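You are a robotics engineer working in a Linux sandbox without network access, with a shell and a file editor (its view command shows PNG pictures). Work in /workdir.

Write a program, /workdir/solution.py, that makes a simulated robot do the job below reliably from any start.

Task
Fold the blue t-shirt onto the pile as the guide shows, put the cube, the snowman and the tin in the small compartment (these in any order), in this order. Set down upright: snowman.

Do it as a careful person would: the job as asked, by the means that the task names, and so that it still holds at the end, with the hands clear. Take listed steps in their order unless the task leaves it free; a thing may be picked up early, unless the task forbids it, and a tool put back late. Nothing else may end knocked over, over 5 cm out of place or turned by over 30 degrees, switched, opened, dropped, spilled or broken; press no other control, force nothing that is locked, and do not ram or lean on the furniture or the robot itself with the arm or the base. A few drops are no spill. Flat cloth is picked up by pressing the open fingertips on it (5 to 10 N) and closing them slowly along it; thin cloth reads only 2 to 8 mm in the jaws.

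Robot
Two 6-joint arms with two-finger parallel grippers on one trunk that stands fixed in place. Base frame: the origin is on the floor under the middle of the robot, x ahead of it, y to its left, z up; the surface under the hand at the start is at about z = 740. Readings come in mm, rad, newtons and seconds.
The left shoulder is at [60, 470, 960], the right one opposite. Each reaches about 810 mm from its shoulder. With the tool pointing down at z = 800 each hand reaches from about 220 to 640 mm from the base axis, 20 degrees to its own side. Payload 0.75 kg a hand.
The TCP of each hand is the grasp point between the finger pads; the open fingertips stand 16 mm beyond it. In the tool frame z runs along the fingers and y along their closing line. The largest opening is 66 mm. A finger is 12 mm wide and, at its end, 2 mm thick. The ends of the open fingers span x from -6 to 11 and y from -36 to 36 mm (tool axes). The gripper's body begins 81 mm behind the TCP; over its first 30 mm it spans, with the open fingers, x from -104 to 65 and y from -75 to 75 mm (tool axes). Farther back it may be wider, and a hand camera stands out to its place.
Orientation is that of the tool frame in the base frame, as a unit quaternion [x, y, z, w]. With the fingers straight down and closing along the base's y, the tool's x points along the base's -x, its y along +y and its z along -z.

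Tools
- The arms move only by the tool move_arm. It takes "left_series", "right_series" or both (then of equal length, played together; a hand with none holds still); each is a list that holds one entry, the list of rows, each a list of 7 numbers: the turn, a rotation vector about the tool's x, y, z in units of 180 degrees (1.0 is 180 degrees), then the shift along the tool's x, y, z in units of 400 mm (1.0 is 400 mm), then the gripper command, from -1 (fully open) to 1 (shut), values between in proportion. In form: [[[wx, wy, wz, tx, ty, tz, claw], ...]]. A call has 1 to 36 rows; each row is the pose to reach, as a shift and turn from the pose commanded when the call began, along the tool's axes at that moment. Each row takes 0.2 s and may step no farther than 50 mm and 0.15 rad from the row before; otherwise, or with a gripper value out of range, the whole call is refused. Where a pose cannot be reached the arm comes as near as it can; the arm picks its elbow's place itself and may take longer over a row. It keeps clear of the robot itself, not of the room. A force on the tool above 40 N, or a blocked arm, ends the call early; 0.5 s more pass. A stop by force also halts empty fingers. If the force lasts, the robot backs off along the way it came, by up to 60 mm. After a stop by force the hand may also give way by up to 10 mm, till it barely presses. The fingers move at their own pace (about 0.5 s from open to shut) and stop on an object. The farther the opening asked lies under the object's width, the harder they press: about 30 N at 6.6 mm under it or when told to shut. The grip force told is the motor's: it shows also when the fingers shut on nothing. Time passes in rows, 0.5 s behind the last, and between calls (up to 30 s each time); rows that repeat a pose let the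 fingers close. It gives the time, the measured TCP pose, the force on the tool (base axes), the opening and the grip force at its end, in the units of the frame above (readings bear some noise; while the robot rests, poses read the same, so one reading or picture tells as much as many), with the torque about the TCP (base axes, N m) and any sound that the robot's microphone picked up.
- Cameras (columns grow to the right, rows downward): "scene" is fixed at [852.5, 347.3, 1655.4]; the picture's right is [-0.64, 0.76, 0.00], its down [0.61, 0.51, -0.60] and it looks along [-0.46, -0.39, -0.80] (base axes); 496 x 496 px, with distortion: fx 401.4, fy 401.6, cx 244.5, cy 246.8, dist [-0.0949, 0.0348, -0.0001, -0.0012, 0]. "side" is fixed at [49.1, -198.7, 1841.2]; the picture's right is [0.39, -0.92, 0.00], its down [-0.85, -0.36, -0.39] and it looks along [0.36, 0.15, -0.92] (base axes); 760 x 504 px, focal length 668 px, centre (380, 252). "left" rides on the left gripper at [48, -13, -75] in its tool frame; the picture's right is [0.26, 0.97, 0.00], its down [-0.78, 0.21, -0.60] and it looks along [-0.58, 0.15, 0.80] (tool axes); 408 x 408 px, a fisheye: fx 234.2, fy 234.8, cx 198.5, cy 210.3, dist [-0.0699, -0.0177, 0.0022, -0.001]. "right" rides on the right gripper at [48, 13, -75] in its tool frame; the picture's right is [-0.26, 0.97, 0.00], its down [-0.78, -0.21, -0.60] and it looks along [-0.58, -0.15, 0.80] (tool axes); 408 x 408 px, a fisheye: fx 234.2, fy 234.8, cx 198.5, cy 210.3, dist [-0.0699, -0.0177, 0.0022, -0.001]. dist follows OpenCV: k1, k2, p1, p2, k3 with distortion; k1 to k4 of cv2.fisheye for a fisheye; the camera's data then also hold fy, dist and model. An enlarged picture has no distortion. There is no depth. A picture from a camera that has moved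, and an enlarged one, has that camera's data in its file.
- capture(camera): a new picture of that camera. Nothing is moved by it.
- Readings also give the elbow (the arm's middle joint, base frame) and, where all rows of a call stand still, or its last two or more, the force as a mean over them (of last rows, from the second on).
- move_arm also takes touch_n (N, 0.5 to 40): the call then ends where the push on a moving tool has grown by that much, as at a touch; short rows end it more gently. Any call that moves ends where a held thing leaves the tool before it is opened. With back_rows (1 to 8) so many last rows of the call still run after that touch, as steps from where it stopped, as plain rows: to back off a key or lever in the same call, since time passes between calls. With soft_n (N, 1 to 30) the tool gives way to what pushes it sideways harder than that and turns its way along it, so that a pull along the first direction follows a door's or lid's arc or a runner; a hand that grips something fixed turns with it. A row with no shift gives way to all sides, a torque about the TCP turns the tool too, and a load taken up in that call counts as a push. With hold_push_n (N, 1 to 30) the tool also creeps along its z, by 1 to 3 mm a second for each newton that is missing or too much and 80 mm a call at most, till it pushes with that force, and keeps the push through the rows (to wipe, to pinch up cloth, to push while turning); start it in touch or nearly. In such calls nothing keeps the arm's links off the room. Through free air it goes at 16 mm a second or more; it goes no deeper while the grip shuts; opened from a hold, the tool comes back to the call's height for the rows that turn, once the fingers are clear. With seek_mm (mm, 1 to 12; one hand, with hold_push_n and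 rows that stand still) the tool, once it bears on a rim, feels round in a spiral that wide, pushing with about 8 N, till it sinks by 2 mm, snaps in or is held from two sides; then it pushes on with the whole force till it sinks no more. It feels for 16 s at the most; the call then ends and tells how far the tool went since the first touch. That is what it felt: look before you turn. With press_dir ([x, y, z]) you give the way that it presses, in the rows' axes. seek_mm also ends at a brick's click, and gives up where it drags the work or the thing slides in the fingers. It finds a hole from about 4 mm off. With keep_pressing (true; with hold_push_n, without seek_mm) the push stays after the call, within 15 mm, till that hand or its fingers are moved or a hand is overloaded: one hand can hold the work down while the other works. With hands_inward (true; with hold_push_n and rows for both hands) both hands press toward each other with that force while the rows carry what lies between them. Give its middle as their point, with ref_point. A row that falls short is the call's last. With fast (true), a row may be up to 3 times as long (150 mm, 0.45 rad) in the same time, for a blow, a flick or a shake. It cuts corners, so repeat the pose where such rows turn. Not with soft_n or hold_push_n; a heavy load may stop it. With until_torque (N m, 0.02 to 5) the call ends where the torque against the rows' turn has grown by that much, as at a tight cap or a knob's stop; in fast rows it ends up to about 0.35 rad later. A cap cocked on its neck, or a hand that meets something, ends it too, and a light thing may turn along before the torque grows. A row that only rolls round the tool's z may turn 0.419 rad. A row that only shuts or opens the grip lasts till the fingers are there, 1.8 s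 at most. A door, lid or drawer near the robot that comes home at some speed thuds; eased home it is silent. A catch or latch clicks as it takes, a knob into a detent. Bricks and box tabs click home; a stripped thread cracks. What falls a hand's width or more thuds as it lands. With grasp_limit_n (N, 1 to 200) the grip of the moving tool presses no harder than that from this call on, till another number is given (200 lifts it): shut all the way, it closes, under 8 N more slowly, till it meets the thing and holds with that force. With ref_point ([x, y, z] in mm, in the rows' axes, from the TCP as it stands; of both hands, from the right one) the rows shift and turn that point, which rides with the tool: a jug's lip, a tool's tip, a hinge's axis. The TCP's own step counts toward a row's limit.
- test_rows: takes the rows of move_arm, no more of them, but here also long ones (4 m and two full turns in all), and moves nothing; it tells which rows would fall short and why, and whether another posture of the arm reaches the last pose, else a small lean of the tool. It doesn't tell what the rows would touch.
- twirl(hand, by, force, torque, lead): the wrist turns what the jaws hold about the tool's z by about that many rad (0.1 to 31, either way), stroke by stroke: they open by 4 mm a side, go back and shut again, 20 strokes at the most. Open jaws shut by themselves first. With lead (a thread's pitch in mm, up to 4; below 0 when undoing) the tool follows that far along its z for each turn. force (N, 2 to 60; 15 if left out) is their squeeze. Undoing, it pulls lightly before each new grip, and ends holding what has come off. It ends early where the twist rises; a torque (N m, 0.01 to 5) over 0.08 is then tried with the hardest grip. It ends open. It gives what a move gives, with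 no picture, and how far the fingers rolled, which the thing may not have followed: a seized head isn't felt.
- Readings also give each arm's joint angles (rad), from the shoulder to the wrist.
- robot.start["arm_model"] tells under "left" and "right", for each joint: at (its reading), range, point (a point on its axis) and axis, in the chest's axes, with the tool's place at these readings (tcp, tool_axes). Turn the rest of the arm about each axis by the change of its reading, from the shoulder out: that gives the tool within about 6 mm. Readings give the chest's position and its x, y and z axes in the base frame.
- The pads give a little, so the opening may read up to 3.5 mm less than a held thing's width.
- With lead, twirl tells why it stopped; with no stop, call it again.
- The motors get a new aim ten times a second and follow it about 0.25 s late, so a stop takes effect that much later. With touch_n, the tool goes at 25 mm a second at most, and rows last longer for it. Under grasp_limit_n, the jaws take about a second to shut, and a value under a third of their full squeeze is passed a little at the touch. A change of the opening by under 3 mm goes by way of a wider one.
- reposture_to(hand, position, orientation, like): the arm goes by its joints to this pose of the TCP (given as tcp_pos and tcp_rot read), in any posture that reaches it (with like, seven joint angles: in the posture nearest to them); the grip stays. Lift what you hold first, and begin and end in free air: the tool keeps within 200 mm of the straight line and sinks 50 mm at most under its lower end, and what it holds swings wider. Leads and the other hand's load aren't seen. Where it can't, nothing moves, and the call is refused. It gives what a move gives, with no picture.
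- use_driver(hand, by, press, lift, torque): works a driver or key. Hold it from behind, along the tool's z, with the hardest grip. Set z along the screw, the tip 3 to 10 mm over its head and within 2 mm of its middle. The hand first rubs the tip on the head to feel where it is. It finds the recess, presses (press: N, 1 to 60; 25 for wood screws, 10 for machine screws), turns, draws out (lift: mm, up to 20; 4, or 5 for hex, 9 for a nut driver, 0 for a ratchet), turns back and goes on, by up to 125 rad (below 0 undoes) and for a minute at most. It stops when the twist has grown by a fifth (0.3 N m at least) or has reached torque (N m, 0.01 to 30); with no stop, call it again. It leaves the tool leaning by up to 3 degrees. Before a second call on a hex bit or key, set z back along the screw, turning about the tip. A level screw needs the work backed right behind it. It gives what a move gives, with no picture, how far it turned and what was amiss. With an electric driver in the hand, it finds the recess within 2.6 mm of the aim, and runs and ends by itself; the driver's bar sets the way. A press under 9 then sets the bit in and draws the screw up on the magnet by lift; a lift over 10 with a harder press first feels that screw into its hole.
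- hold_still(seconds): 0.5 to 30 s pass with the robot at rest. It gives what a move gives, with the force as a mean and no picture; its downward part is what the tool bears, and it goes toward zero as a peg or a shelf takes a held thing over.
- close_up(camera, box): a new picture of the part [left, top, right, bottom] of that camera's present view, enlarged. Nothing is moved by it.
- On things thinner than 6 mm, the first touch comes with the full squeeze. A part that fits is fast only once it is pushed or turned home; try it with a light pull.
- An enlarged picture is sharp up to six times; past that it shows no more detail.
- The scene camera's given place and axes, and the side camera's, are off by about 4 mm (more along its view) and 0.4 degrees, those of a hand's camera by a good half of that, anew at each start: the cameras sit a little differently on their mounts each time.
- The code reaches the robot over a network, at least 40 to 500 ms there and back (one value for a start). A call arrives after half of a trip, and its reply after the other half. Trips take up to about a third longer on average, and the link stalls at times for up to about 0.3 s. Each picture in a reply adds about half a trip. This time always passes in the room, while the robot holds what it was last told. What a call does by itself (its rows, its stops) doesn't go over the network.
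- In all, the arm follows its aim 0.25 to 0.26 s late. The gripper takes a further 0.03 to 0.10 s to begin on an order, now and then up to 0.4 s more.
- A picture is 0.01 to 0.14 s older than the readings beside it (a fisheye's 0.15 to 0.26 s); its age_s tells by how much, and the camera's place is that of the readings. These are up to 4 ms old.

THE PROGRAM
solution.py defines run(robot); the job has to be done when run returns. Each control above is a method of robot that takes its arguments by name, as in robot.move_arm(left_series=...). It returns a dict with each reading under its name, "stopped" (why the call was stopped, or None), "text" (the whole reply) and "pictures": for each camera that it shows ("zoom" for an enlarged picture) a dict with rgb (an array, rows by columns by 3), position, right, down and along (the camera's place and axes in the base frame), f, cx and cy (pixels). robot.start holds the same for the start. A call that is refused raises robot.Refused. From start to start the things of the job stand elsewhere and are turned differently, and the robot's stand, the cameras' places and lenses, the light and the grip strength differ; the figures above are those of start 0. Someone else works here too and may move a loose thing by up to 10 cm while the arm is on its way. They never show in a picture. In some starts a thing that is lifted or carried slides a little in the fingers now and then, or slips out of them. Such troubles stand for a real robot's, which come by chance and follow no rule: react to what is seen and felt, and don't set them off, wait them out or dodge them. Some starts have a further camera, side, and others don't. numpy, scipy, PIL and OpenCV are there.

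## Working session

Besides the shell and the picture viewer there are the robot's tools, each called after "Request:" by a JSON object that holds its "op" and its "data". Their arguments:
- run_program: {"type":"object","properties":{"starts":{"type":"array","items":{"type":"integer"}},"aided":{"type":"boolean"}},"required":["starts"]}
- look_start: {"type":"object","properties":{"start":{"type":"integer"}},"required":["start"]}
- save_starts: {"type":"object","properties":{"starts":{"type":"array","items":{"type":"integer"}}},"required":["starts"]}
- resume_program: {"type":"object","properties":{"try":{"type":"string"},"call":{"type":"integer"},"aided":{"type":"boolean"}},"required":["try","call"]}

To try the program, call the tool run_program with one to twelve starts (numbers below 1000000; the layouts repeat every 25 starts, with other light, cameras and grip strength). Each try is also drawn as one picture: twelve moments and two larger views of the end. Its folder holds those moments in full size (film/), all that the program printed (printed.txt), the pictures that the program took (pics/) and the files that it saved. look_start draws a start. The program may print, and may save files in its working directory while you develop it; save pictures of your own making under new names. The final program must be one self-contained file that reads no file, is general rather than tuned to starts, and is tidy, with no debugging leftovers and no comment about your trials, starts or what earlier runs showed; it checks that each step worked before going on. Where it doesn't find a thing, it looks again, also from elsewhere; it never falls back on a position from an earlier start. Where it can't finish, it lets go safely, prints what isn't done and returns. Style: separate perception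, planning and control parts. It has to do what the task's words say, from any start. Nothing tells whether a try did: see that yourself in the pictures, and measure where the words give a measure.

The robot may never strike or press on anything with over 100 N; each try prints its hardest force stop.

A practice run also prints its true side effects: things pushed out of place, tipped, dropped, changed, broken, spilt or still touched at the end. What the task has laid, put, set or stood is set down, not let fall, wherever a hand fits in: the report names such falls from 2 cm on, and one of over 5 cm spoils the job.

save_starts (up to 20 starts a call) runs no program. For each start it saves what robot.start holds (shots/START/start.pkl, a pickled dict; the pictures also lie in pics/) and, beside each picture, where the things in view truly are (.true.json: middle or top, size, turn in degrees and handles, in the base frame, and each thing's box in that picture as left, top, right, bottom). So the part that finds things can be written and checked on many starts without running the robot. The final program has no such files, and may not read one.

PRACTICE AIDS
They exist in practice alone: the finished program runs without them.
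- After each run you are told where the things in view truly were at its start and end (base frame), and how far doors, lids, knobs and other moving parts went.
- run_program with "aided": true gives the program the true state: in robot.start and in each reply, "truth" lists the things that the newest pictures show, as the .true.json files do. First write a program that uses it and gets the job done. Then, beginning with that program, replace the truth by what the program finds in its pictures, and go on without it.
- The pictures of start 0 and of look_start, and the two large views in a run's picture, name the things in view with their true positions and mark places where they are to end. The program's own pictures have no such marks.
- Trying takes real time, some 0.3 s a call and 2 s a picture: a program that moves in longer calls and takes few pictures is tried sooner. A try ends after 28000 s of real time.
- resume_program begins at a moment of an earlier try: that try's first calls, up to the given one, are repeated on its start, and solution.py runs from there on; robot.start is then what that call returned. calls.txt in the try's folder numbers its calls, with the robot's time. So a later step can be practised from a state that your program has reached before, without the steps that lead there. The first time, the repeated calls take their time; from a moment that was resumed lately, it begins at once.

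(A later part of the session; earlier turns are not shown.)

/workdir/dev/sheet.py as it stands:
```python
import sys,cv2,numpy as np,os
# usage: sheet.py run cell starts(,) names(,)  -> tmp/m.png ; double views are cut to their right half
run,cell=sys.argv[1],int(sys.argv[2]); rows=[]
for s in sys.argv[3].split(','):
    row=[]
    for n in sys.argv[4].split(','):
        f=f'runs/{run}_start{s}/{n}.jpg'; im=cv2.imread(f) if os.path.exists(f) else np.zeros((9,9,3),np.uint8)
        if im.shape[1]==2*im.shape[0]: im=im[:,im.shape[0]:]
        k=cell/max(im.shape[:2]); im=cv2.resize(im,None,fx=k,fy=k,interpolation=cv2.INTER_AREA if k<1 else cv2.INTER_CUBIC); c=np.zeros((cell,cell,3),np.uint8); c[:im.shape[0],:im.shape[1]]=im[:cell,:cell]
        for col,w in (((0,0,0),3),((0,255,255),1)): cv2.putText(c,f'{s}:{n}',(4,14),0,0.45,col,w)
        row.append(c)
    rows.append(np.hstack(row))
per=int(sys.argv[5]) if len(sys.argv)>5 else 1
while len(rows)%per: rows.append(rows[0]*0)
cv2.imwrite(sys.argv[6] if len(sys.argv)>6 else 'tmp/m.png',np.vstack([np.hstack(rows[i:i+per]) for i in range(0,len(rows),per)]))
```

```bash
cd /workdir && python3 dev/sheet.py 021 250 100,101,103,107,109,112,116,123 top1,top2,top3,top4,top5,top6,laid0,pile0 && for s in 112 123 107 109; do echo == $s; grep -vE "^  (tin|cube|snow)|^plan|picked|\] set$|park" runs/021_start$s/log.txt | sed -n 1,48p | cut -c1-230; done
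```

```text
== 112
edge 331.0 near 321 guide [760, -160, 0] offset [0, 4, 0]
[84 t=116.7 real=145] top0 look3 area=25824 hem=[[536, -14, 741], [567, -24, 742]] sl=[[520, -2, 743], [595, -103, 741]] neck=[596, 23, 742] open=0.28 top=795.0
[88 t=124.3 real=154] hamper look4 [538, -393, -13] c=0.27 true=([547, -391, 752], -102.0, 0)
!! pick_up: Trouble('the fingers missed the snowman')
[122 t=185.8 real=277] free_hands
[157 t=237.2 real=348] hamper look21 [538, -393, -13] c=0.27 true=([547, -391, 752], -102.0, 0)
[157 t=237.2 real=348] take_back
[157 t=237.2 real=348] fold
[163 t=242.2 real=357] top1 look22 area=25975 hem=[[536, -14, 741], [567, -24, 742]] sl=[[520, -2, 743], [595, -103, 741]] neck=[596, 23, 742] open=0.28 top=795.0
way: corner r
[163 t=242.2 real=357] lay_by_corner
[167 t=254.2 real=394] pinch yaw80/lean25 | r aim=[587, -134, 745] d=[-1.2, -4.9, -3.0] rot=[-0.9, 0.3, 0.4] F=[2, 1, 9] gap=2.2 q=[25, 61, 50, 24, 57, -68]
trailing [449, 10] False
trailing [525, -17] False
[177 t=280.9 real=658] lay_by_sleeves
[180 t=289.2 real=724] pinch yaw-61/lean35 | l aim=[526, -30, 747] d=[1.0, -0.5, 2.6] rot=[-0.1, 0.2, -0.6] F=[-5, 5, 6] gap=2.9 q=[44, 63, 51, 19, 34, -29]
[187 t=297.7 real=812] stretch 348
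[195 t=307.4 real=879] top2 look25 area=60866 hem=[[573, -149, 750], [591, 104, 747]] sl=[[392, 193, 743], [406, -186, 742]] neck=[485, 2, 746] open=0.67 top=771.0
hem ([582, -20, 177, 253, 216], [2189, 3320], np.False_)
way: folded shoulders r l
[195 t=307.4 real=880] lay_by_shoulders
[198 t=315.9 real=902] pinch yaw67/lean0 yaw-74/lean0 | r aim=[423, -148, 742] d=[2.5, -2.7, -0.8] rot=[0.0, -0.0, -0.8] F=[7, 4, 0] gap=2.2 q=[41, 43, 84, 0, 53, -28] | l aim=[418, 127, 742] d=[4.5, 2.9, 1.6] rot=[0.1, -0.3, 1.1]
[204 t=323.5 real=945] stretch 311
[212 t=332.9 real=983] top3 look26 area=90968 hem=[[358, -124, 747], [316, 113, 736]] sl=[[572, 209, 744], [593, -194, 748]] neck=[653, 13, 742] open=0.97 top=764.0
hem ([322, -3, 1, 253, 335], [5190, 3961], np.False_)
fold_in left cuff_fold_steps hem side 126
[215 t=341.0 real=1000] pinch yaw1/lean22 | l aim=[541, 178, 742] d=[3.5, 6.8, 1.4] rot=[0.5, -0.2, 0.9] F=[-5, 5, 7] gap=1.8 q=[23, 51, 71, 25, 50, 12]
[223 t=350.5 real=1067] top4 look27 area=66959 hem=[[358, -124, 747], [329, 38, 744]] sl=[[594, -29, 767], [594, -194, 748]] neck=[659, 11, 742] open=0.73 top=767.0
fold_in right cuff_fold_steps hem side 124
[226 t=358.5 real=1084] pinch yaw1/lean22 | r aim=[566, -164, 742] d=[3.6, -9.7, -1.1] rot=[-0.8, 0.3, -0.8] F=[-8, -5, 6] gap=1.8 q=[23, 59, 55, 23, 60, 10]
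[234 t=368.2 real=1153] top5 look28 area=48550 hem=[[334, -64, 758], [332, 38, 745]] sl=[[594, -5, 761], [590, 36, 765]] neck=[663, 10, 742] open=0.54 top=767.0
strip [152, 150, 146, 146, 145, 143, 143, 146] 346
[237 t=377.8 real=1196] pinch yaw55/lean45 yaw-45/lean45 | r aim=[632, -47, 748] d=[-0.0, -3.6, 0.2] rot=[-0.4, 0.0, 0.5] F=[7, 3, 2] gap=2.2 q=[31, 66, 48, 38, 29, -54] | l aim=[631, 62, 748] d=[1.7, 5.7, 4.0] rot=[0.0, 0.6, 0.7]
[239 t=384.7 real=1293] see_packet
[245 t=388.7 real=1305] top6 look29 area=24107 hem=[[330, -67, 752], [322, 50, 744]] sl=[[370, -40, 749], [382, -5, 745]] neck=[306, -24, 740] open=0.31 top=776.0
packet [176, 184]
[245 t=388.7 real=1305] turn_hamper
[249 t=396.3 real=1313] hamper look30 [538, -393, -13] c=0.27 true=([547, -391, 752], -102.0, 0)
[249 t=396.3 real=1313] move_hamper
[255 t=420.1 real=1349] slid [381, -245, 180]
[258 t=423.9 real=1355] hamper look31 [376, -255, 178] c=0.17 true=([384, -260, 752], 89.0, 0)
[258 t=423.9 real=1355] see_packet
[264 t=429.3 real=1364] top7 look32 area=24308 hem=[[330, -67, 752], [322, 50, 744]] sl=[[370, -40, 749], [382, -5, 745]] neck=[306, -24, 740] open=0.31 top=776.0
packet [174, 184]
carry hem [-82, 67] ends [-63, 51] open [40, 62]
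[267 t=437.8 real=1396] pinch yaw7/lean30 yaw7/lean30 | r aim=[338, -69, 742] d=[4.2, -5.0, 2.4] rot=[0.1, -0.2, -0.6] F=[-4, -6, 9] gap=3.5 q=[44, 36, 105, 53, 30, -9] | l aim=[325, 36, 742] d=[-6.5, 2.2, -4.8] rot=[1.0, 0.9, -0.
[274 t=459.9 real=1576] hamper look33 [379, -256, 179] c=0.16 true=([384, -260, 752], 89.0, 0)
pilelaid look 33 [0, 26, -7, 9] top 835.0 corners [[86, -21], [38, 92], [-99, -8], [-3, -127]] neck [71, 7]
== 123
edge 276.0 near 286 guide [786, -70, -6] offset [-14, -3, 1]
[86 t=104.9 real=138] top0 look3 area=25605 hem=[[414, -82, 741], [446, -78, 742]] sl=[[394, -78, 743], [506, -136, 741]] neck=[452, -23, 742] open=0.28 top=795.0
[90 t=111.3 real=146] hamper look4 [494, -389, 3] c=0.31 true=([506, -383, 752], -87.0, 0)
!! pick_up: Trouble('the fingers missed the snowman')
[118 t=155.0 real=252] free_hands
[188 t=261.1 real=385] hamper look26 [495, -388, 3] c=0.31 true=([506, -383, 752], -87.0, 0)
[188 t=261.1 real=385] take_back
[188 t=261.1 real=385] fold
[194 t=266.2 real=393] top1 look27 area=25867 hem=[[414, -82, 741], [446, -78, 742]] sl=[[394, -78, 743], [506, -136, 741]] neck=[452, -23, 742] open=0.28 top=795.0
way: corner r
[194 t=266.2 real=393] lay_by_corner
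[198 t=281.1 real=468] pinch yaw103/lean20 | r aim=[507, -185, 745] d=[-1.4, -3.4, -0.9] rot=[-0.6, 0.1, 0.4] F=[-5, -1, 11] gap=8.0 q=[23, 51, 70, 26, 60, -87]
trailing [416, 21] False
trailing [438, 27] False
[208 t=305.9 real=709] lay_by_sleeves
[211 t=317.6 real=820] pinch yaw-71/lean5 | l aim=[443, 14, 743] d=[-2.9, -2.2, 2.0] rot=[0.1, 0.1, -0.7] F=[-2, 2, 10] gap=5.3 q=[49, 63, 43, 1, 69, -24]
[219 t=326.0 real=887] stretch 360
[227 t=334.4 real=931] top2 look30 area=66051 hem=[[553, -162, 749], [589, 89, 743]] sl=[[340, 194, 754], [409, -191, 750]] neck=[441, 20, 746] open=0.71 top=761.0
hem ([565, -41, 173, 255, 239], [2920, 3042], np.False_)
way: folded shoulders r l
[227 t=334.4 real=931] lay_by_shoulders
[231 t=344.8 real=954] pinch yaw70/lean0 yaw-99/lean0 | r aim=[397, -161, 742] d=[5.3, -3.4, 2.2] rot=[0.3, -0.3, -1.3] F=[6, 4, 3] gap=2.7 q=[39, 41, 88, 3, 53, -24] | l aim=[365, 125, 742] d=[4.5, 1.2, 3.7] rot=[-0.5, -0.2, 0.7]
[237 t=351.6 real=1006] stretch 315
[245 t=360.3 real=1052] top3 look31 area=79600 hem=[[316, -63, 742], [376, 186, 750]] sl=[[526, 219, 755], [580, -172, 747]] neck=[622, 44, 742] open=0.84 top=764.0
hem ([330, 47, 357, 257, 300], [1664, 6045], np.False_)
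way: shoulders r l
[245 t=360.3 real=1052] lay_by_shoulders
[248 t=368.5 real=1073] pinch yaw77/lean30 yaw-57/lean10 | r aim=[578, -104, 746] d=[4.4, -8.1, 1.2] rot=[-1.1, -0.8, 0.0] F=[10, 4, 3] gap=2.3 q=[26, 64, 46, 30, 56, -60] | l aim=[562, 138, 743] d=[5.0, 6.2, 2.4] rot=[-0.0, -0.4,
[252 t=374.6 real=1122] stretch 266
[260 t=383.4 real=1176] top4 look32 area=93322 hem=[[296, -137, 744], [275, 119, 747]] sl=[[528, 215, 750], [559, -160, 741]] neck=[613, 27, 742] open=0.97 top=766.0
hem ([273, -14, 4, 258, 342], [4596, 3168], np.False_)
fold_in left cuff_fold_steps hem side 131
[263 t=390.2 real=1200] pinch yaw4/lean22 | l aim=[495, 174, 742] d=[5.1, 5.9, 1.8] rot=[0.1, -0.3, 0.5] F=[-5, 4, 7] gap=2.7 q=[25, 45, 83, 27, 43, 10]
[271 t=398.9 real=1266] top5 look33 area=66837 hem=[[298, -136, 743], [296, 48, 750]] sl=[[556, -16, 769], [559, -160, 741]] neck=[619, 22, 742] open=0.7 top=770.0
fold_in right cuff_fold_steps hem side 130
[274 t=406.2 real=1289] pinch yaw4/lean22 | r aim=[518, -146, 742] d=[5.5, -12.8, 0.7] rot=[-1.1, 0.2, -0.7] F=[-8, -6, 7] gap=2.7 q=[25, 55, 63, 27, 59, 14]
[282 t=414.4 real=1342] top6 look34 area=42476 hem=[[301, -43, 746], [297, 45, 750]] sl=[[555, 2, 754], [553, 18, 776]] neck=[619, 20, 742] open=0.46 top=777.0
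strip [114, 117, 121, 123, 126, 130, 132, 138] 347
[286 t=425.5 real=1380] pinch yaw53/lean35 yaw-57/lean35 | r aim=[589, -48, 747] d=[4.5, -5.1, 4.2] rot=[-0.3, -0.4, -0.3] F=[9, 5, 3] gap=1.9 q=[33, 65, 46, 21, 39, -26] | l aim=[587, 53, 747] d=[3.6, 7.2, 4.5] rot=[0.4, -0.1, 0.
[288 t=432.1 real=1462] see_packet
[294 t=435.8 real=1471] top7 look35 area=19745 hem=[[305, -41, 746], [299, 46, 746]] sl=[[359, -25, 755], [377, -8, 745]] neck=[295, 2, 747] open=0.25 top=781.0
packet [170, 150]
[294 t=435.8 real=1471] turn_hamper
[298 t=442.3 real=1479] hamper look36 [495, -390, 3] c=0.30 true=([506, -383, 752], -87.0, 0)
[298 t=442.3 real=1479] move_hamper
[304 t=464.1 real=1511] slid [372, -236, 180]
[307 t=467.4 real=1516] hamper look37 [374, -242, 178] c=0.20 true=([384, -235, 752], 88.0, 0)
[307 t=467.4 real=1516] see_packet
== 107
edge 300.0 near 310 guide [778, -189, 6] offset [11, 0, 0]
[82 t=116.6 real=147] top0 look3 area=27160 hem=[[539, -64, 741], [569, -75, 742]] sl=[[524, -50, 743], [594, -155, 741]] neck=[601, -30, 742] open=0.28 top=795.0
[86 t=124.1 real=155] hamper look4 [527, -416, 20] c=0.34 true=([510, -408, 752], -70.0, 0)
[167 t=267.0 real=393] hamper look23 [526, -416, 21] c=0.33 true=([510, -408, 752], -70.0, 0)
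[167 t=267.0 real=393] take_back
[167 t=267.0 real=393] fold
[173 t=272.5 real=402] top1 look24 area=27262 hem=[[539, -64, 741], [569, -75, 742]] sl=[[524, -50, 743], [594, -155, 741]] neck=[601, -30, 742] open=0.28 top=795.0
way: corner r
[173 t=272.5 real=402] lay_by_corner
[177 t=288.0 real=481] pinch yaw69/lean20 | r aim=[603, -201, 745] d=[2.2, -4.7, 1.4] rot=[-0.4, -0.2, -0.1] F=[1, 0, 8] gap=2.5 q=[22, 54, 64, 19, 49, -59]
trailing [475, -9] True
[182 t=300.2 real=606] lay_by_sleeves
[185 t=312.5 real=723] pinch yaw-35/lean20 | l aim=[486, -16, 745] d=[0.9, 1.1, 3.4] rot=[0.4, -0.1, -0.2] F=[-1, 2, 10] gap=6.3 q=[52, 59, 53, -9, 49, 19]
[192 t=321.0 real=808] stretch 345
[200 t=330.8 real=889] top2 look26 area=61472 hem=[[537, -118, 744], [541, 138, 748]] sl=[[376, 207, 741], [383, -180, 748]] neck=[462, 16, 746] open=0.64 top=760.0
hem ([557, 7, 181, 255, 207], [3659, 3826], np.False_)
way: folded shoulders r l
[200 t=330.8 real=889] lay_by_shoulders
[203 t=339.4 real=913] pinch yaw72/lean0 yaw-70/lean0 | r aim=[419, -134, 742] d=[3.4, -4.3, 1.8] rot=[0.1, -0.2, -0.8] F=[6, 4, 2] gap=2.5 q=[44, 43, 85, 0, 52, -28] | l aim=[410, 143, 742] d=[5.1, 3.5, 3.1] rot=[-0.3, -0.4, 1.3]
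[208 t=345.9 real=954] stretch 301
[216 t=355.1 real=993] top3 look27 area=95116 hem=[[291, -116, 749], [293, 142, 744]] sl=[[550, 209, 743], [551, -190, 749]] neck=[625, 11, 742] open=0.98 top=754.0
hem ([304, 10, 358, 257, 343], [4656, 4421], np.False_)
fold_in left cuff_fold_steps hem side 129
[219 t=363.8 real=1008] pinch yaw-2/lean22 | l aim=[543, 179, 742] d=[6.6, 8.2, 2.7] rot=[0.4, -0.5, 0.9] F=[-5, 5, 10] gap=2.1 q=[24, 50, 74, 25, 51, 5]
[227 t=373.1 real=1072] top4 look28 area=70481 hem=[[294, -116, 749], [301, 71, 747]] sl=[[551, -29, 763], [550, -192, 749]] neck=[629, 9, 742] open=0.75 top=766.0
fold_in right cuff_fold_steps hem side 128
[230 t=381.3 real=1095] pinch yaw-2/lean22 | r aim=[541, -168, 742] d=[4.0, -6.4, 2.0] rot=[-0.5, -0.3, -0.7] F=[-5, -4, 9] gap=2.1 q=[25, 50, 74, 26, 48, 11]
[238 t=390.4 real=1157] top5 look29 area=46938 hem=[[300, -47, 747], [303, 70, 747]] sl=[[558, -2, 756], [560, 55, 762]] neck=[631, 7, 742] open=0.52 top=769.0
strip [139, 139, 138, 138, 138, 138, 139, 143] 349
[241 t=399.0 real=1196] pinch yaw50/lean45 yaw-50/lean45 | r aim=[620, -48, 748] d=[2.4, -5.2, 4.5] rot=[-0.5, 0.0, 0.1] F=[6, 2, 3] gap=2.3 q=[34, 60, 61, 36, 18, -47] | l aim=[623, 56, 748] d=[2.9, 4.1, 5.9] rot=[0.2, 0.1, 0.1] 
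[243 t=405.9 real=1289] see_packet
[249 t=409.5 real=1297] top6 look30 area=21958 hem=[[297, -50, 745], [305, 73, 746]] sl=[[357, -18, 750], [374, 24, 745]] neck=[288, 7, 743] open=0.27 top=785.0
packet [171, 168]
[249 t=409.5 real=1297] turn_hamper
[253 t=416.9 real=1304] hamper look31 [524, -417, 20] c=0.33 true=([510, -408, 752], -70.0, 0)
[253 t=416.9 real=1304] move_hamper
[259 t=438.5 real=1338] slid [372, -223, 180]
[262 t=442.0 real=1343] hamper look32 [376, -223, 178] c=0.22 true=([359, -220, 752], 89.0, 0)
[262 t=442.0 real=1343] see_packet
[268 t=446.5 real=1351] top7 look33 area=21937 hem=[[297, -50, 745], [305, 73, 746]] sl=[[357, -18, 750], [374, 24, 745]] neck=[288, 7, 743] open=0.27 top=785.0
packet [171, 169]
carry hem [-70, 69] ends [-52, 51] open [49, 49]
[271 t=454.5 real=1381] pinch yaw-4/lean30 yaw-4/lean30 | r aim=[328, -41, 742] d=[4.2, 0.3, 5.6] rot=[0.3, -0.2, -0.6] F=[-2, -6, 10] gap=7.0 q=[52, 36, 106, 54, 19, 8] | l aim=[334, 53, 742] d=[6.3, -1.3, 5.7] rot=[-0.7, 0.0, 0.
[278 t=476.1 real=1646] hamper look34 [373, -223, 179] c=0.22 true=([359, -219, 752], 89.0, 0)
pilelaid look 34 [-1, -6, -11, 6] top 831.0 corners [[64, 81], [-76, 85], [-77, -58], [58, -56]] neck [70, 8]
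[285 t=495.5 real=1773] hamper look35 [374, -224, 179] c=0.21 true=([359, -219, 752], 89.0, 0)
pile0 look 35 over [-4, -12, -9, 16] angle -4 fill 0.89 [] top 819.0 corners [[60, -61], [68, 101], [-81, 94], [-75, -51]] neck [71, 14]
[298 t=511.2 real=1793] hamper look39 [373, -223, 179] c=0.21 true=([359, -219, 752], 89.0, 0)
== 109
edge 232.0 near 268 guide [691, -188, -9] offset [-7, 10, -2]
[83 t=111.3 real=144] top0 look3 area=25907 hem=[[442, -114, 741], [473, -108, 742]] sl=[[422, -110, 743], [536, -163, 741]] neck=[476, -52, 742] open=0.28 top=795.0
[90 t=121.6 real=164] hamper look5 [427, -444, 2] c=0.27 true=([432, -458, 752], -88.0, 0)
[149 t=215.7 real=315] hamper look19 [427, -444, 2] c=0.28 true=([432, -458, 752], -88.0, 0)
[149 t=215.7 real=315] take_back
[149 t=215.7 real=315] fold
[155 t=221.0 real=325] top1 look20 area=26066 hem=[[442, -114, 741], [473, -108, 742]] sl=[[422, -110, 743], [536, -163, 741]] neck=[476, -52, 742] open=0.28 top=795.0
way: corner r
[155 t=221.0 real=325] lay_by_corner
[159 t=237.5 real=397] pinch yaw106/lean20 | r aim=[547, -196, 745] d=[-1.5, -2.8, -2.2] rot=[-0.2, 0.1, 0.5] F=[1, 0, 7] gap=1.2 q=[21, 54, 65, 21, 60, -99]
trailing [402, 26] True
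[165 t=251.0 real=514] lay_by_sleeves
[168 t=258.8 real=570] pinch yaw-16/lean0 | l aim=[415, 23, 742] d=[-1.6, -1.2, -0.4] rot=[0.2, -0.1, -0.1] F=[-4, 5, 8] gap=2.4 q=[51, 63, 43, 5, 75, 35]
[176 t=267.8 real=649] stretch 359
[184 t=277.3 real=712] top2 look22 area=62436 hem=[[523, -120, 747], [512, 133, 750]] sl=[[364, 196, 748], [369, -202, 744]] neck=[441, -5, 747] open=0.67 top=770.0
hem ([517, 20, 185, 254, 208], [4101, 4578], np.False_)
way: folded shoulders r l
[184 t=277.3 real=712] lay_by_shoulders
[188 t=288.2 real=747] pinch yaw75/lean0 yaw-66/lean0 | r aim=[382, -130, 742] d=[1.7, -4.4, -0.6] rot=[-0.3, 0.4, -0.8] F=[6, 3, 1] gap=2.4 q=[45, 39, 92, -1, 48, -32] | l aim=[381, 147, 742] d=[2.7, 2.6, 1.4] rot=[0.2, -0.2, 0.7
[194 t=295.5 real=808] stretch 312
[202 t=304.5 real=852] top3 look23 area=95160 hem=[[274, -140, 744], [275, 117, 747]] sl=[[533, 187, 748], [533, -218, 749]] neck=[607, -17, 742] open=1.0 top=757.0
hem ([268, 0, 359, 256, 342], [4889, 4841], np.False_)
fold_in left cuff_fold_steps hem side 128
[205 t=312.3 real=876] pinch yaw-1/lean22 | l aim=[510, 174, 742] d=[4.3, 7.2, 1.0] rot=[0.5, -0.7, 0.3] F=[-5, 4, 7] gap=2.0 q=[24, 49, 76, 31, 50, 7]
[213 t=321.6 real=938] top4 look24 area=73601 hem=[[274, -140, 743], [274, 47, 752]] sl=[[532, -54, 761], [532, -218, 749]] neck=[609, -19, 742] open=0.78 top=761.0
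fold_in right cuff_fold_steps hem side 128
[216 t=329.7 real=952] pinch yaw-1/lean22 | r aim=[504, -178, 742] d=[3.5, -8.0, -0.9] rot=[-0.4, -0.1, -0.5] F=[-5, -4, 7] gap=1.6 q=[24, 44, 85, 27, 43, 4]
[224 t=338.6 real=998] top5 look25 area=52407 hem=[[272, -78, 748], [274, 47, 752]] sl=[[534, -47, 759], [538, 15, 760]] neck=[609, -19, 742] open=0.57 top=775.0
strip [173, 169, 163, 158, 156, 154, 149, 152] 346
[228 t=350.6 real=1040] pinch yaw53/lean25 yaw-62/lean35 | r aim=[570, -63, 745] d=[3.7, -6.8, 1.8] rot=[-0.2, 0.3, -0.8] F=[9, 5, 2] gap=4.0 q=[35, 58, 57, 10, 41, -27] | l aim=[577, 47, 747] d=[4.2, 4.2, 3.4] rot=[0.5, -0.2, 0.1
[230 t=357.2 real=1114] see_packet
[237 t=363.3 real=1123] top6 look26 area=25835 hem=[[276, -84, 753], [279, 62, 752]] sl=[[336, -40, 756], [350, -23, 745]] neck=[259, -9, 742] open=0.33 top=781.0
packet [174, 194]
[237 t=363.3 real=1123] turn_hamper
[241 t=370.4 real=1130] hamper look27 [426, -443, 2] c=0.27 true=([432, -458, 752], -88.0, 0)
[241 t=370.4 real=1130] move_hamper
[247 t=392.1 real=1162] slid [372, -242, 180]
[250 t=395.7 real=1166] hamper look28 [368, -246, 181] c=0.20 true=([376, -255, 752], 89.0, 0)
[250 t=395.7 real=1166] see_packet
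[256 t=400.1 real=1174] top7 look29 area=25974 hem=[[276, -84, 753], [279, 62, 752]] sl=[[336, -40, 756], [350, -23, 745]] neck=[259, -9, 742] open=0.33 top=781.0
packet [176, 194]
carry hem [-85, 85] ends [-67, 67] open [47, 44]
[259 t=408.0 real=1214] pinch yaw-2/lean30 yaw-3/lean30 | r aim=[288, -62, 743] d=[4.9, -1.9, 1.6] rot=[-0.0, -0.2, -0.7] F=[-2, -4, 9] gap=5.6 q=[50, 32, 114, 62, 22, -7] | l aim=[296, 63, 742] d=[4.1, 3.2, 1.8] rot=[-0.1, -0.5, 
[266 t=429.2 real=1408] hamper look30 [368, -246, 181] c=0.22 true=([376, -255, 752], 89.0, 0)
pilelaid look 30 [2, 7, -11, 12] top 823.0 corners [[65, 84], [-69, 93], [-94, -69], [62, -89]] neck [71, -4]
[273 t=448.2 real=1532] hamper look31 [368, -246, 181] c=0.23 true=([376, -255, 752], 89.0, 0)
pile0 look 31 over [0, 6, -10, 15] angle -3 fill 0.87 [] top 814.0 corners [[69, 90], [-76, 94], [-94, -69], [62, -91]] neck [73, -3]
[286 t=463.5 real=1549] hamper look35 [370, -246, 181] c=0.22 true=([376, -255, 752], 89.0, 0)
```

View /workdir/tmp/m.png

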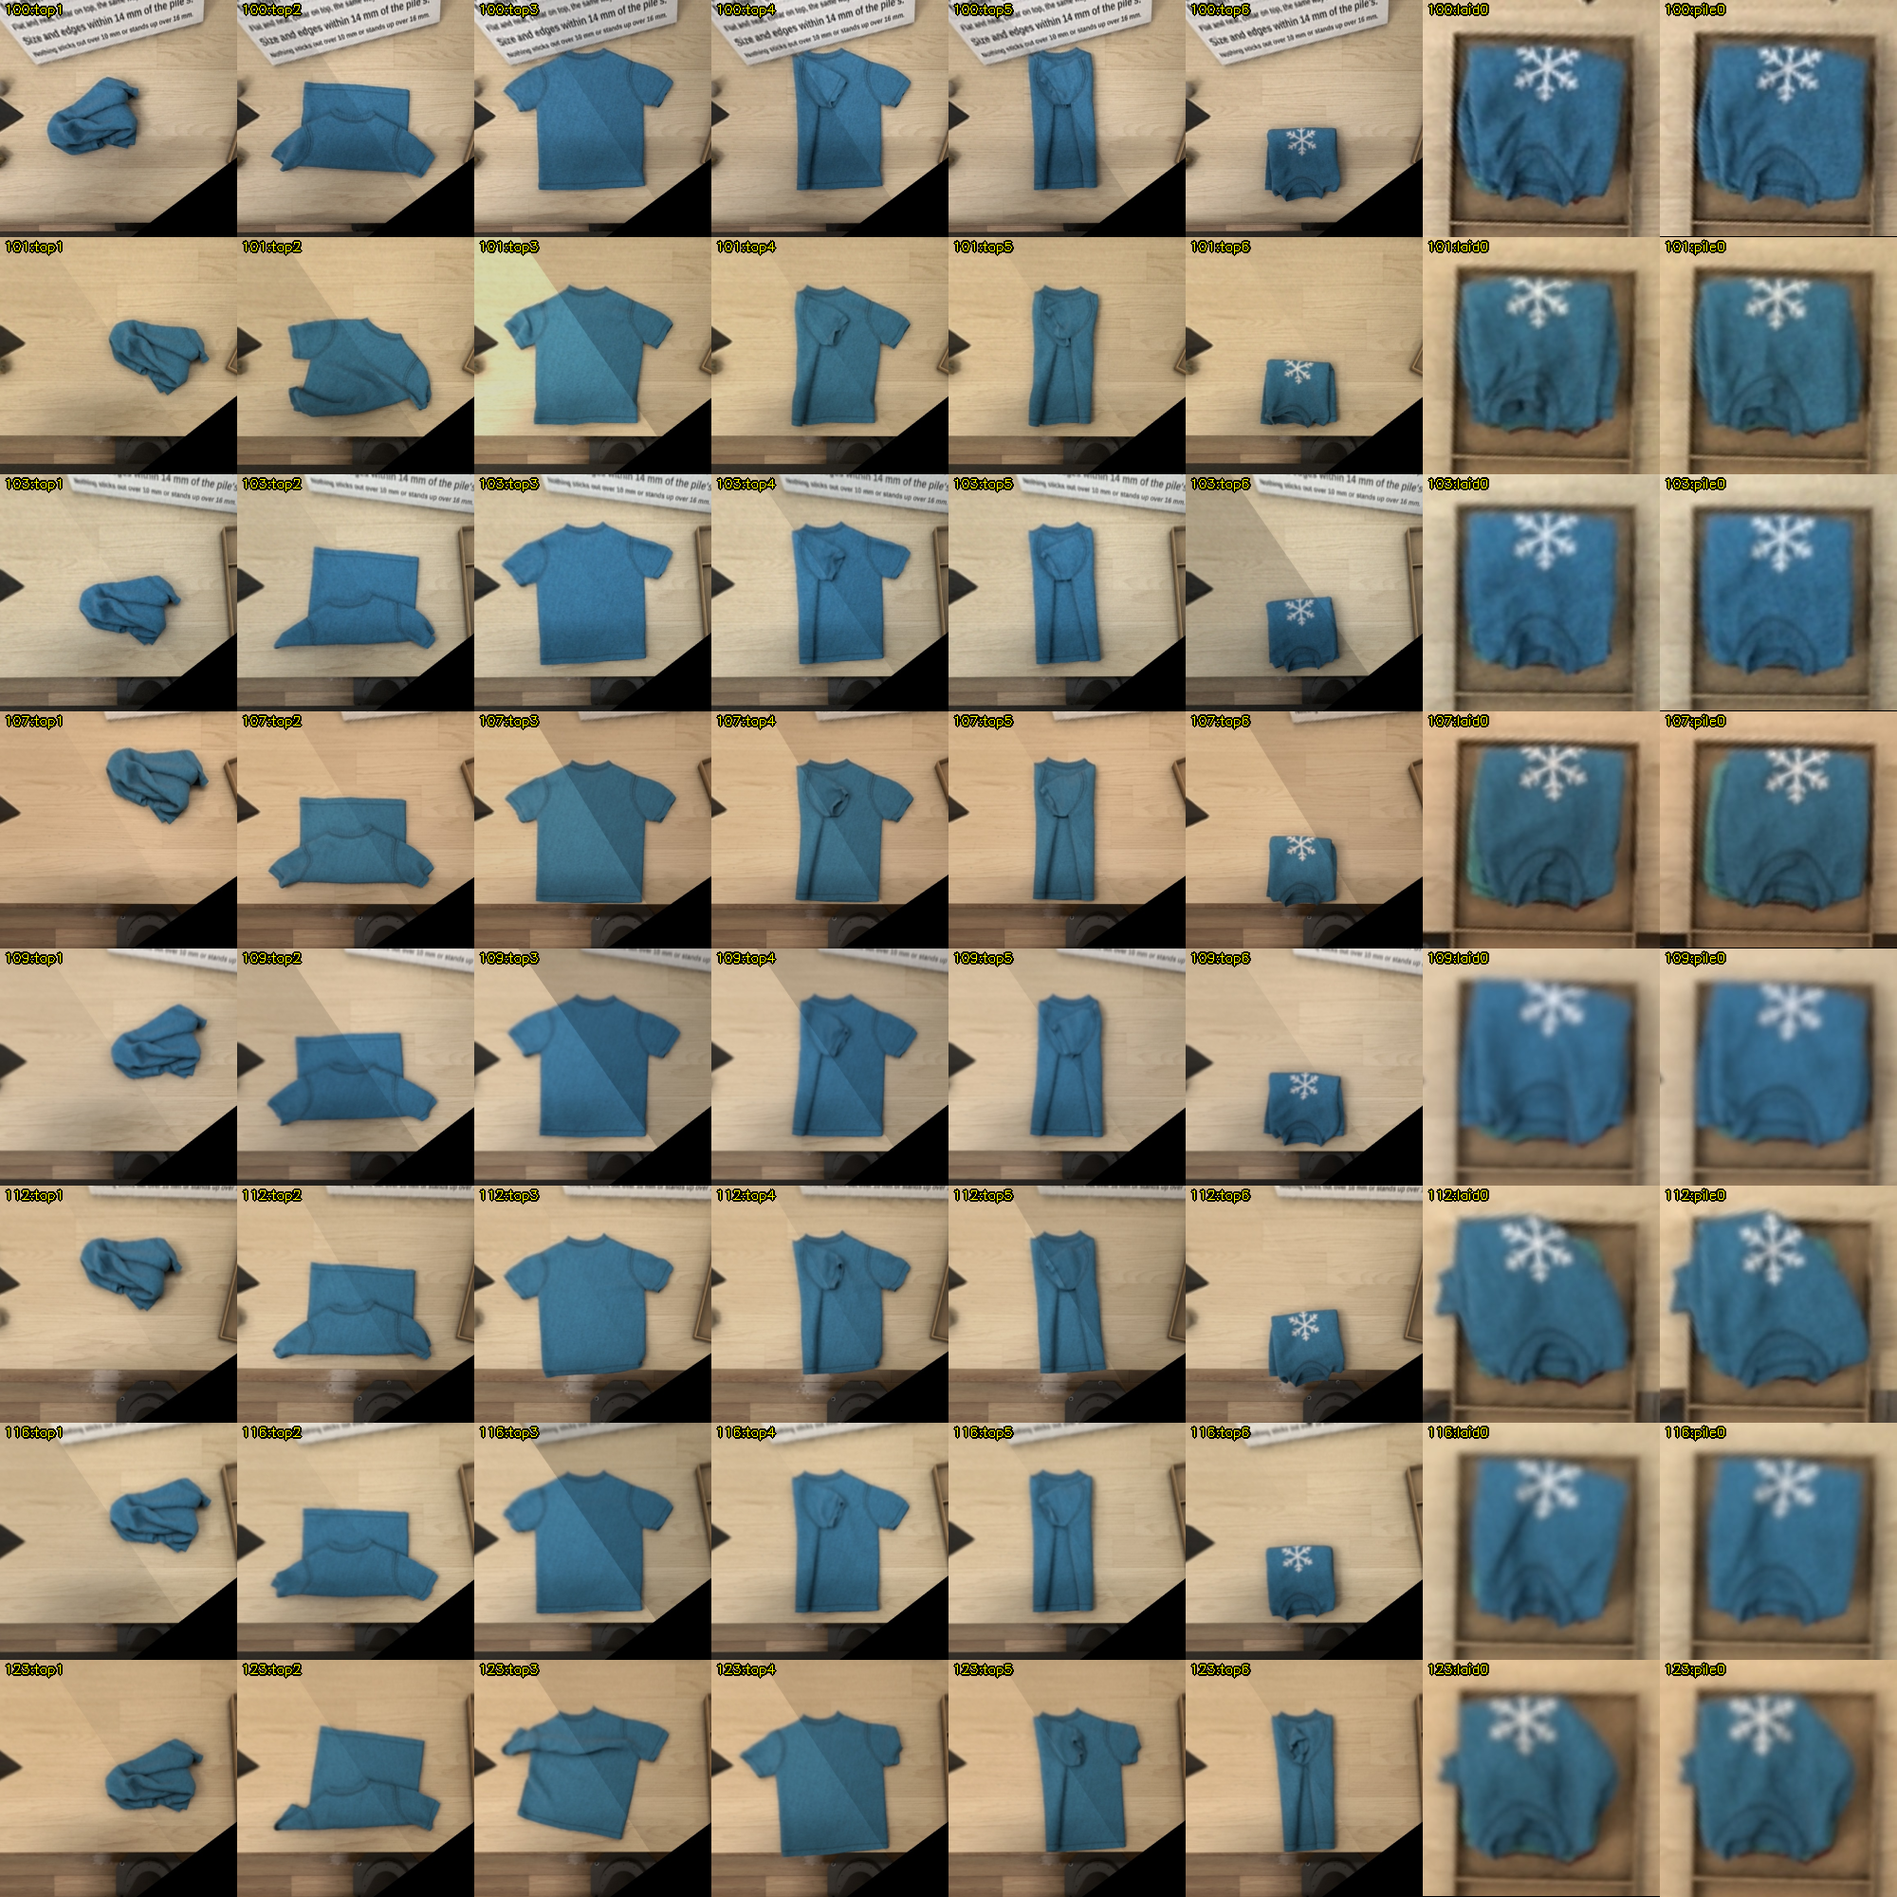

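```bash
cd /workdir && python3 dev/sheet.py 021 250 100,101,103,107,109,112,116,123 top8,top9,top10,top11,top12,drag1,drag2,drag3 && python3 dev/sheet.py 021 200 102,105,108,110 top1,top2,top3,top4,top5,top6,top7,top8,top9,top10 1 tmp/m2.png; grep -h "^edge" runs/0{18,19,20,21}_start*/log.txt | awk '{print $2,$4,$6,$7}' | sort -n | uniq | tr '\n' ';'; cat src/g_sight.py
```

```text
182.0 259 [706, -195,;182.0 271 [685, -105,;184.0 268 [704, -146,;185.0 267 [706, -145,;188.0 265 [632, -108,;188.0 269 [801, -476,;194.0 277 [632, 74,;195.0 276 [633, 72,;195.0 280 [638, -1,;195.0 281 [639, -2,;196.0 280 [639, -1,;223.0 259 [776, -471,;228.0 261 [789, -149,;232.0 268 [691, -188,;233.0 264 [650, 35,;233.0 267 [668, -106,;233.0 268 [663, -105,;233.0 268 [694, -186,;234.0 265 [651, 29,;236.0 262 [754, -254,;236.0 263 [750, -251,;236.0 272 [723, -141,;237.0 263 [753, -254,;238.0 272 [742, -185,;238.0 274 [713, -153,;238.0 281 [661, 29,;239.0 269 [720, -70,;240.0 268 [723, -70,;240.0 269 [721, -70,;249.0 287 [735, -78,;275.0 285 [786, -68,;276.0 286 [785, -68,;276.0 286 [786, -70,;284.0 294 [742, -13,;284.0 294 [743, -13,;285.0 295 [742, -15,;289.0 299 [744, -237,;289.0 299 [747, -235,;289.0 299 [747, -237,;299.0 309 [779, -187,;300.0 310 [778, -189,;300.0 310 [779, -187,;330.0 321 [759, -158,;330.0 321 [761, -162,;331.0 321 [760, -160,;339.0 326 [767, -260,;339.0 328 [768, -260,;340.0 326 [768, -263,;class Sight:
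    """Looks at things with the hands' cameras, and keeps where they were last seen."""

    def __init__(self, rig):
        self.rig, self.things, self.shirt, self.stacked = rig, {}, None, False
        self.hamper, self.hamper_pictures, self.pile_in_hamper = None, None, ((Hamper.PILE, 0.0), 0.0)
        views = look_down(rig, np.array([420.0, 0.0]), 300, 430)
        self.edge = table_edge(views[0] + views[1])
        rig.guide = Guide(look_down(rig, np.array([600.0, -40.0]), 280, 400, ("left",))[0])
        offset = np.mean([arm.calibration.x[9] for arm in rig.arms.values()])
        self.near = max(270 + offset, min(self.edge + 10, 322 + offset))
        self.middle = np.array([self.near + 170, 0.0])

    def obstacles(self, but=None):
        things = [thing for kind, thing in self.things.items() if kind is not but]
        return Obstacles(self.rig.guide, things, self.shirt, self.hamper)

    def see_shirt(self, z=TABLE + 4):
        for shift in ((0, 0), (0, -170), (0, 170), (-120, 0)):
            centre = self.middle + shift
            try:
                views = look_down(self.rig, centre, 290, 430, HANDS, (2, 1))
                self.shirt = Shirt(Grid.around(centre, 290), views, z)
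                return self.shirt
            except Trouble as trouble:
                last = trouble
        raise last

    def see_hamper(self, expected=None):
        """Looks with the right hand, from the expected x, y and heading on, till it is right above the hamper."""
        *first, angle = expected or (*self.hamper.origin, self.hamper.angle)
        places = [np.add(first, shift) for shift in ((0, 0), (0, 0), (0, -130), (0, 130), (90, 0), (-90, 0))]
        for centre in places:
            pictures = look_down(self.rig, centre, 225, 400, ("right",))[0]
            hamper = find_hamper(pictures, centre, self.stacked, self.edge, angle)
            if hamper is None:
                continue
            places[1][:] = hamper.origin
            if hamper.contrast > 0.1 and (norm(hamper.origin - centre) < 45 or centre is not places[0]):
                self.hamper, self.hamper_pictures = hamper, pictures
                return hamper
        raise Trouble("the hamper is not in sight")

    @property
    def pile(self):
        """The pile's frame; it goes along with the hamper."""
        offset, twist = self.pile_in_hamper
        return Frame(self.hamper.world(*offset), self.hamper.angle + twist)

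    def measure_pile(self):
        """Takes the pile's place from the last look at the hamper."""
        top = top_garment(self.pile, self.hamper_pictures, Hamper.PILE_TOP - 8, PILE_COLOUR)
        if top is None:
            raise Trouble("the pile is not in sight")
        self.pile_in_hamper = self.hamper.local(top.frame.origin), top.frame.angle - self.hamper.angle
        return top.frame

    def stacked_shirt(self):
        """The shirt as it lay on the pile at the last look at the hamper, or None."""
        shirt = top_garment(self.pile, self.hamper_pictures, Hamper.PILE_TOP + 12, SHIRT_COLOUR)
        self.stacked = shirt is not None
        return shirt

    def best_sighting(self, kind, pictures, centre, radius, floor=TABLE, skip=()):
        grid = Grid.around(centre, radius, 4.0)
        places = grid.points(floor)
        keep = (places[..., 0] > self.edge) & (self.rig.guide.room(places[..., None, :], np.zeros(1)) > 10)
        for point in skip:
            keep &= np.linalg.norm(places[..., :2] - point, axis=-1) > 45
        if self.stacked:
            keep &= np.linalg.norm(places[..., :2] - self.pile.origin, axis=-1) > 110
        keep[0, 0] = True
        return max((Thing(kind, picture, places[keep][:, :2], floor) for picture in pictures),
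                   key=lambda thing: thing.score)

    def see_closely(self, kinds, centre, floor=TABLE, hand="left"):
        """Looks from close above for one of these kinds of things. Gives the thing, or None."""
        for _ in range(3):
            pictures = look_down(self.rig, centre, 85, 250, (hand,))[0]
            thing = max((self.best_sighting(kind, pictures, centre, 45, floor) for kind in kinds),
                        key=lambda thing: thing.score / thing.kind.least)
            if norm(thing.xy - centre) < 30 or thing.score < 0.6 * thing.kind.least:
                break
            centre = thing.xy
        if not thing.found:
            return None
        self.things[thing.kind] = thing
        return thing

    def search(self, kinds, first=()):
        """Looks over the table from one place after another, and closely at what might be one of these things."""
        missing = list(kinds)
        shifts = ((20, 220), (-70, 60), (60, 420), (130, 80), (-90, 330), (0, -120), (0, 560))
        for centre in [*first, *(self.middle + shifts)]:
            pictures = look_down(self.rig, centre, 250, 400, ("left",), (2, 2))[0]
            checked = [thing.xy for kind, thing in self.things.items() if kind not in missing]
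            for _ in range(5):
                guess = max((self.best_sighting(kind, pictures, centre, 230, skip=checked) for kind in KINDS),
                            key=lambda thing: thing.score)
                if guess.score < 0.22:
                    break
                thing = self.see_closely(KINDS, guess.xy)
                checked.append(guess.xy)
                missing = [kind for kind in missing if not thing or kind is not thing.kind]
                if not missing:
                    return
        raise Trouble(f"the {missing[0].name} is not in sight")

    def see_thing(self, kind):
        last = self.things[kind]
        if not self.see_closely([kind], last.xy, last.floor):
            self.search([kind], [last.xy])
        return self.things[kind]
```

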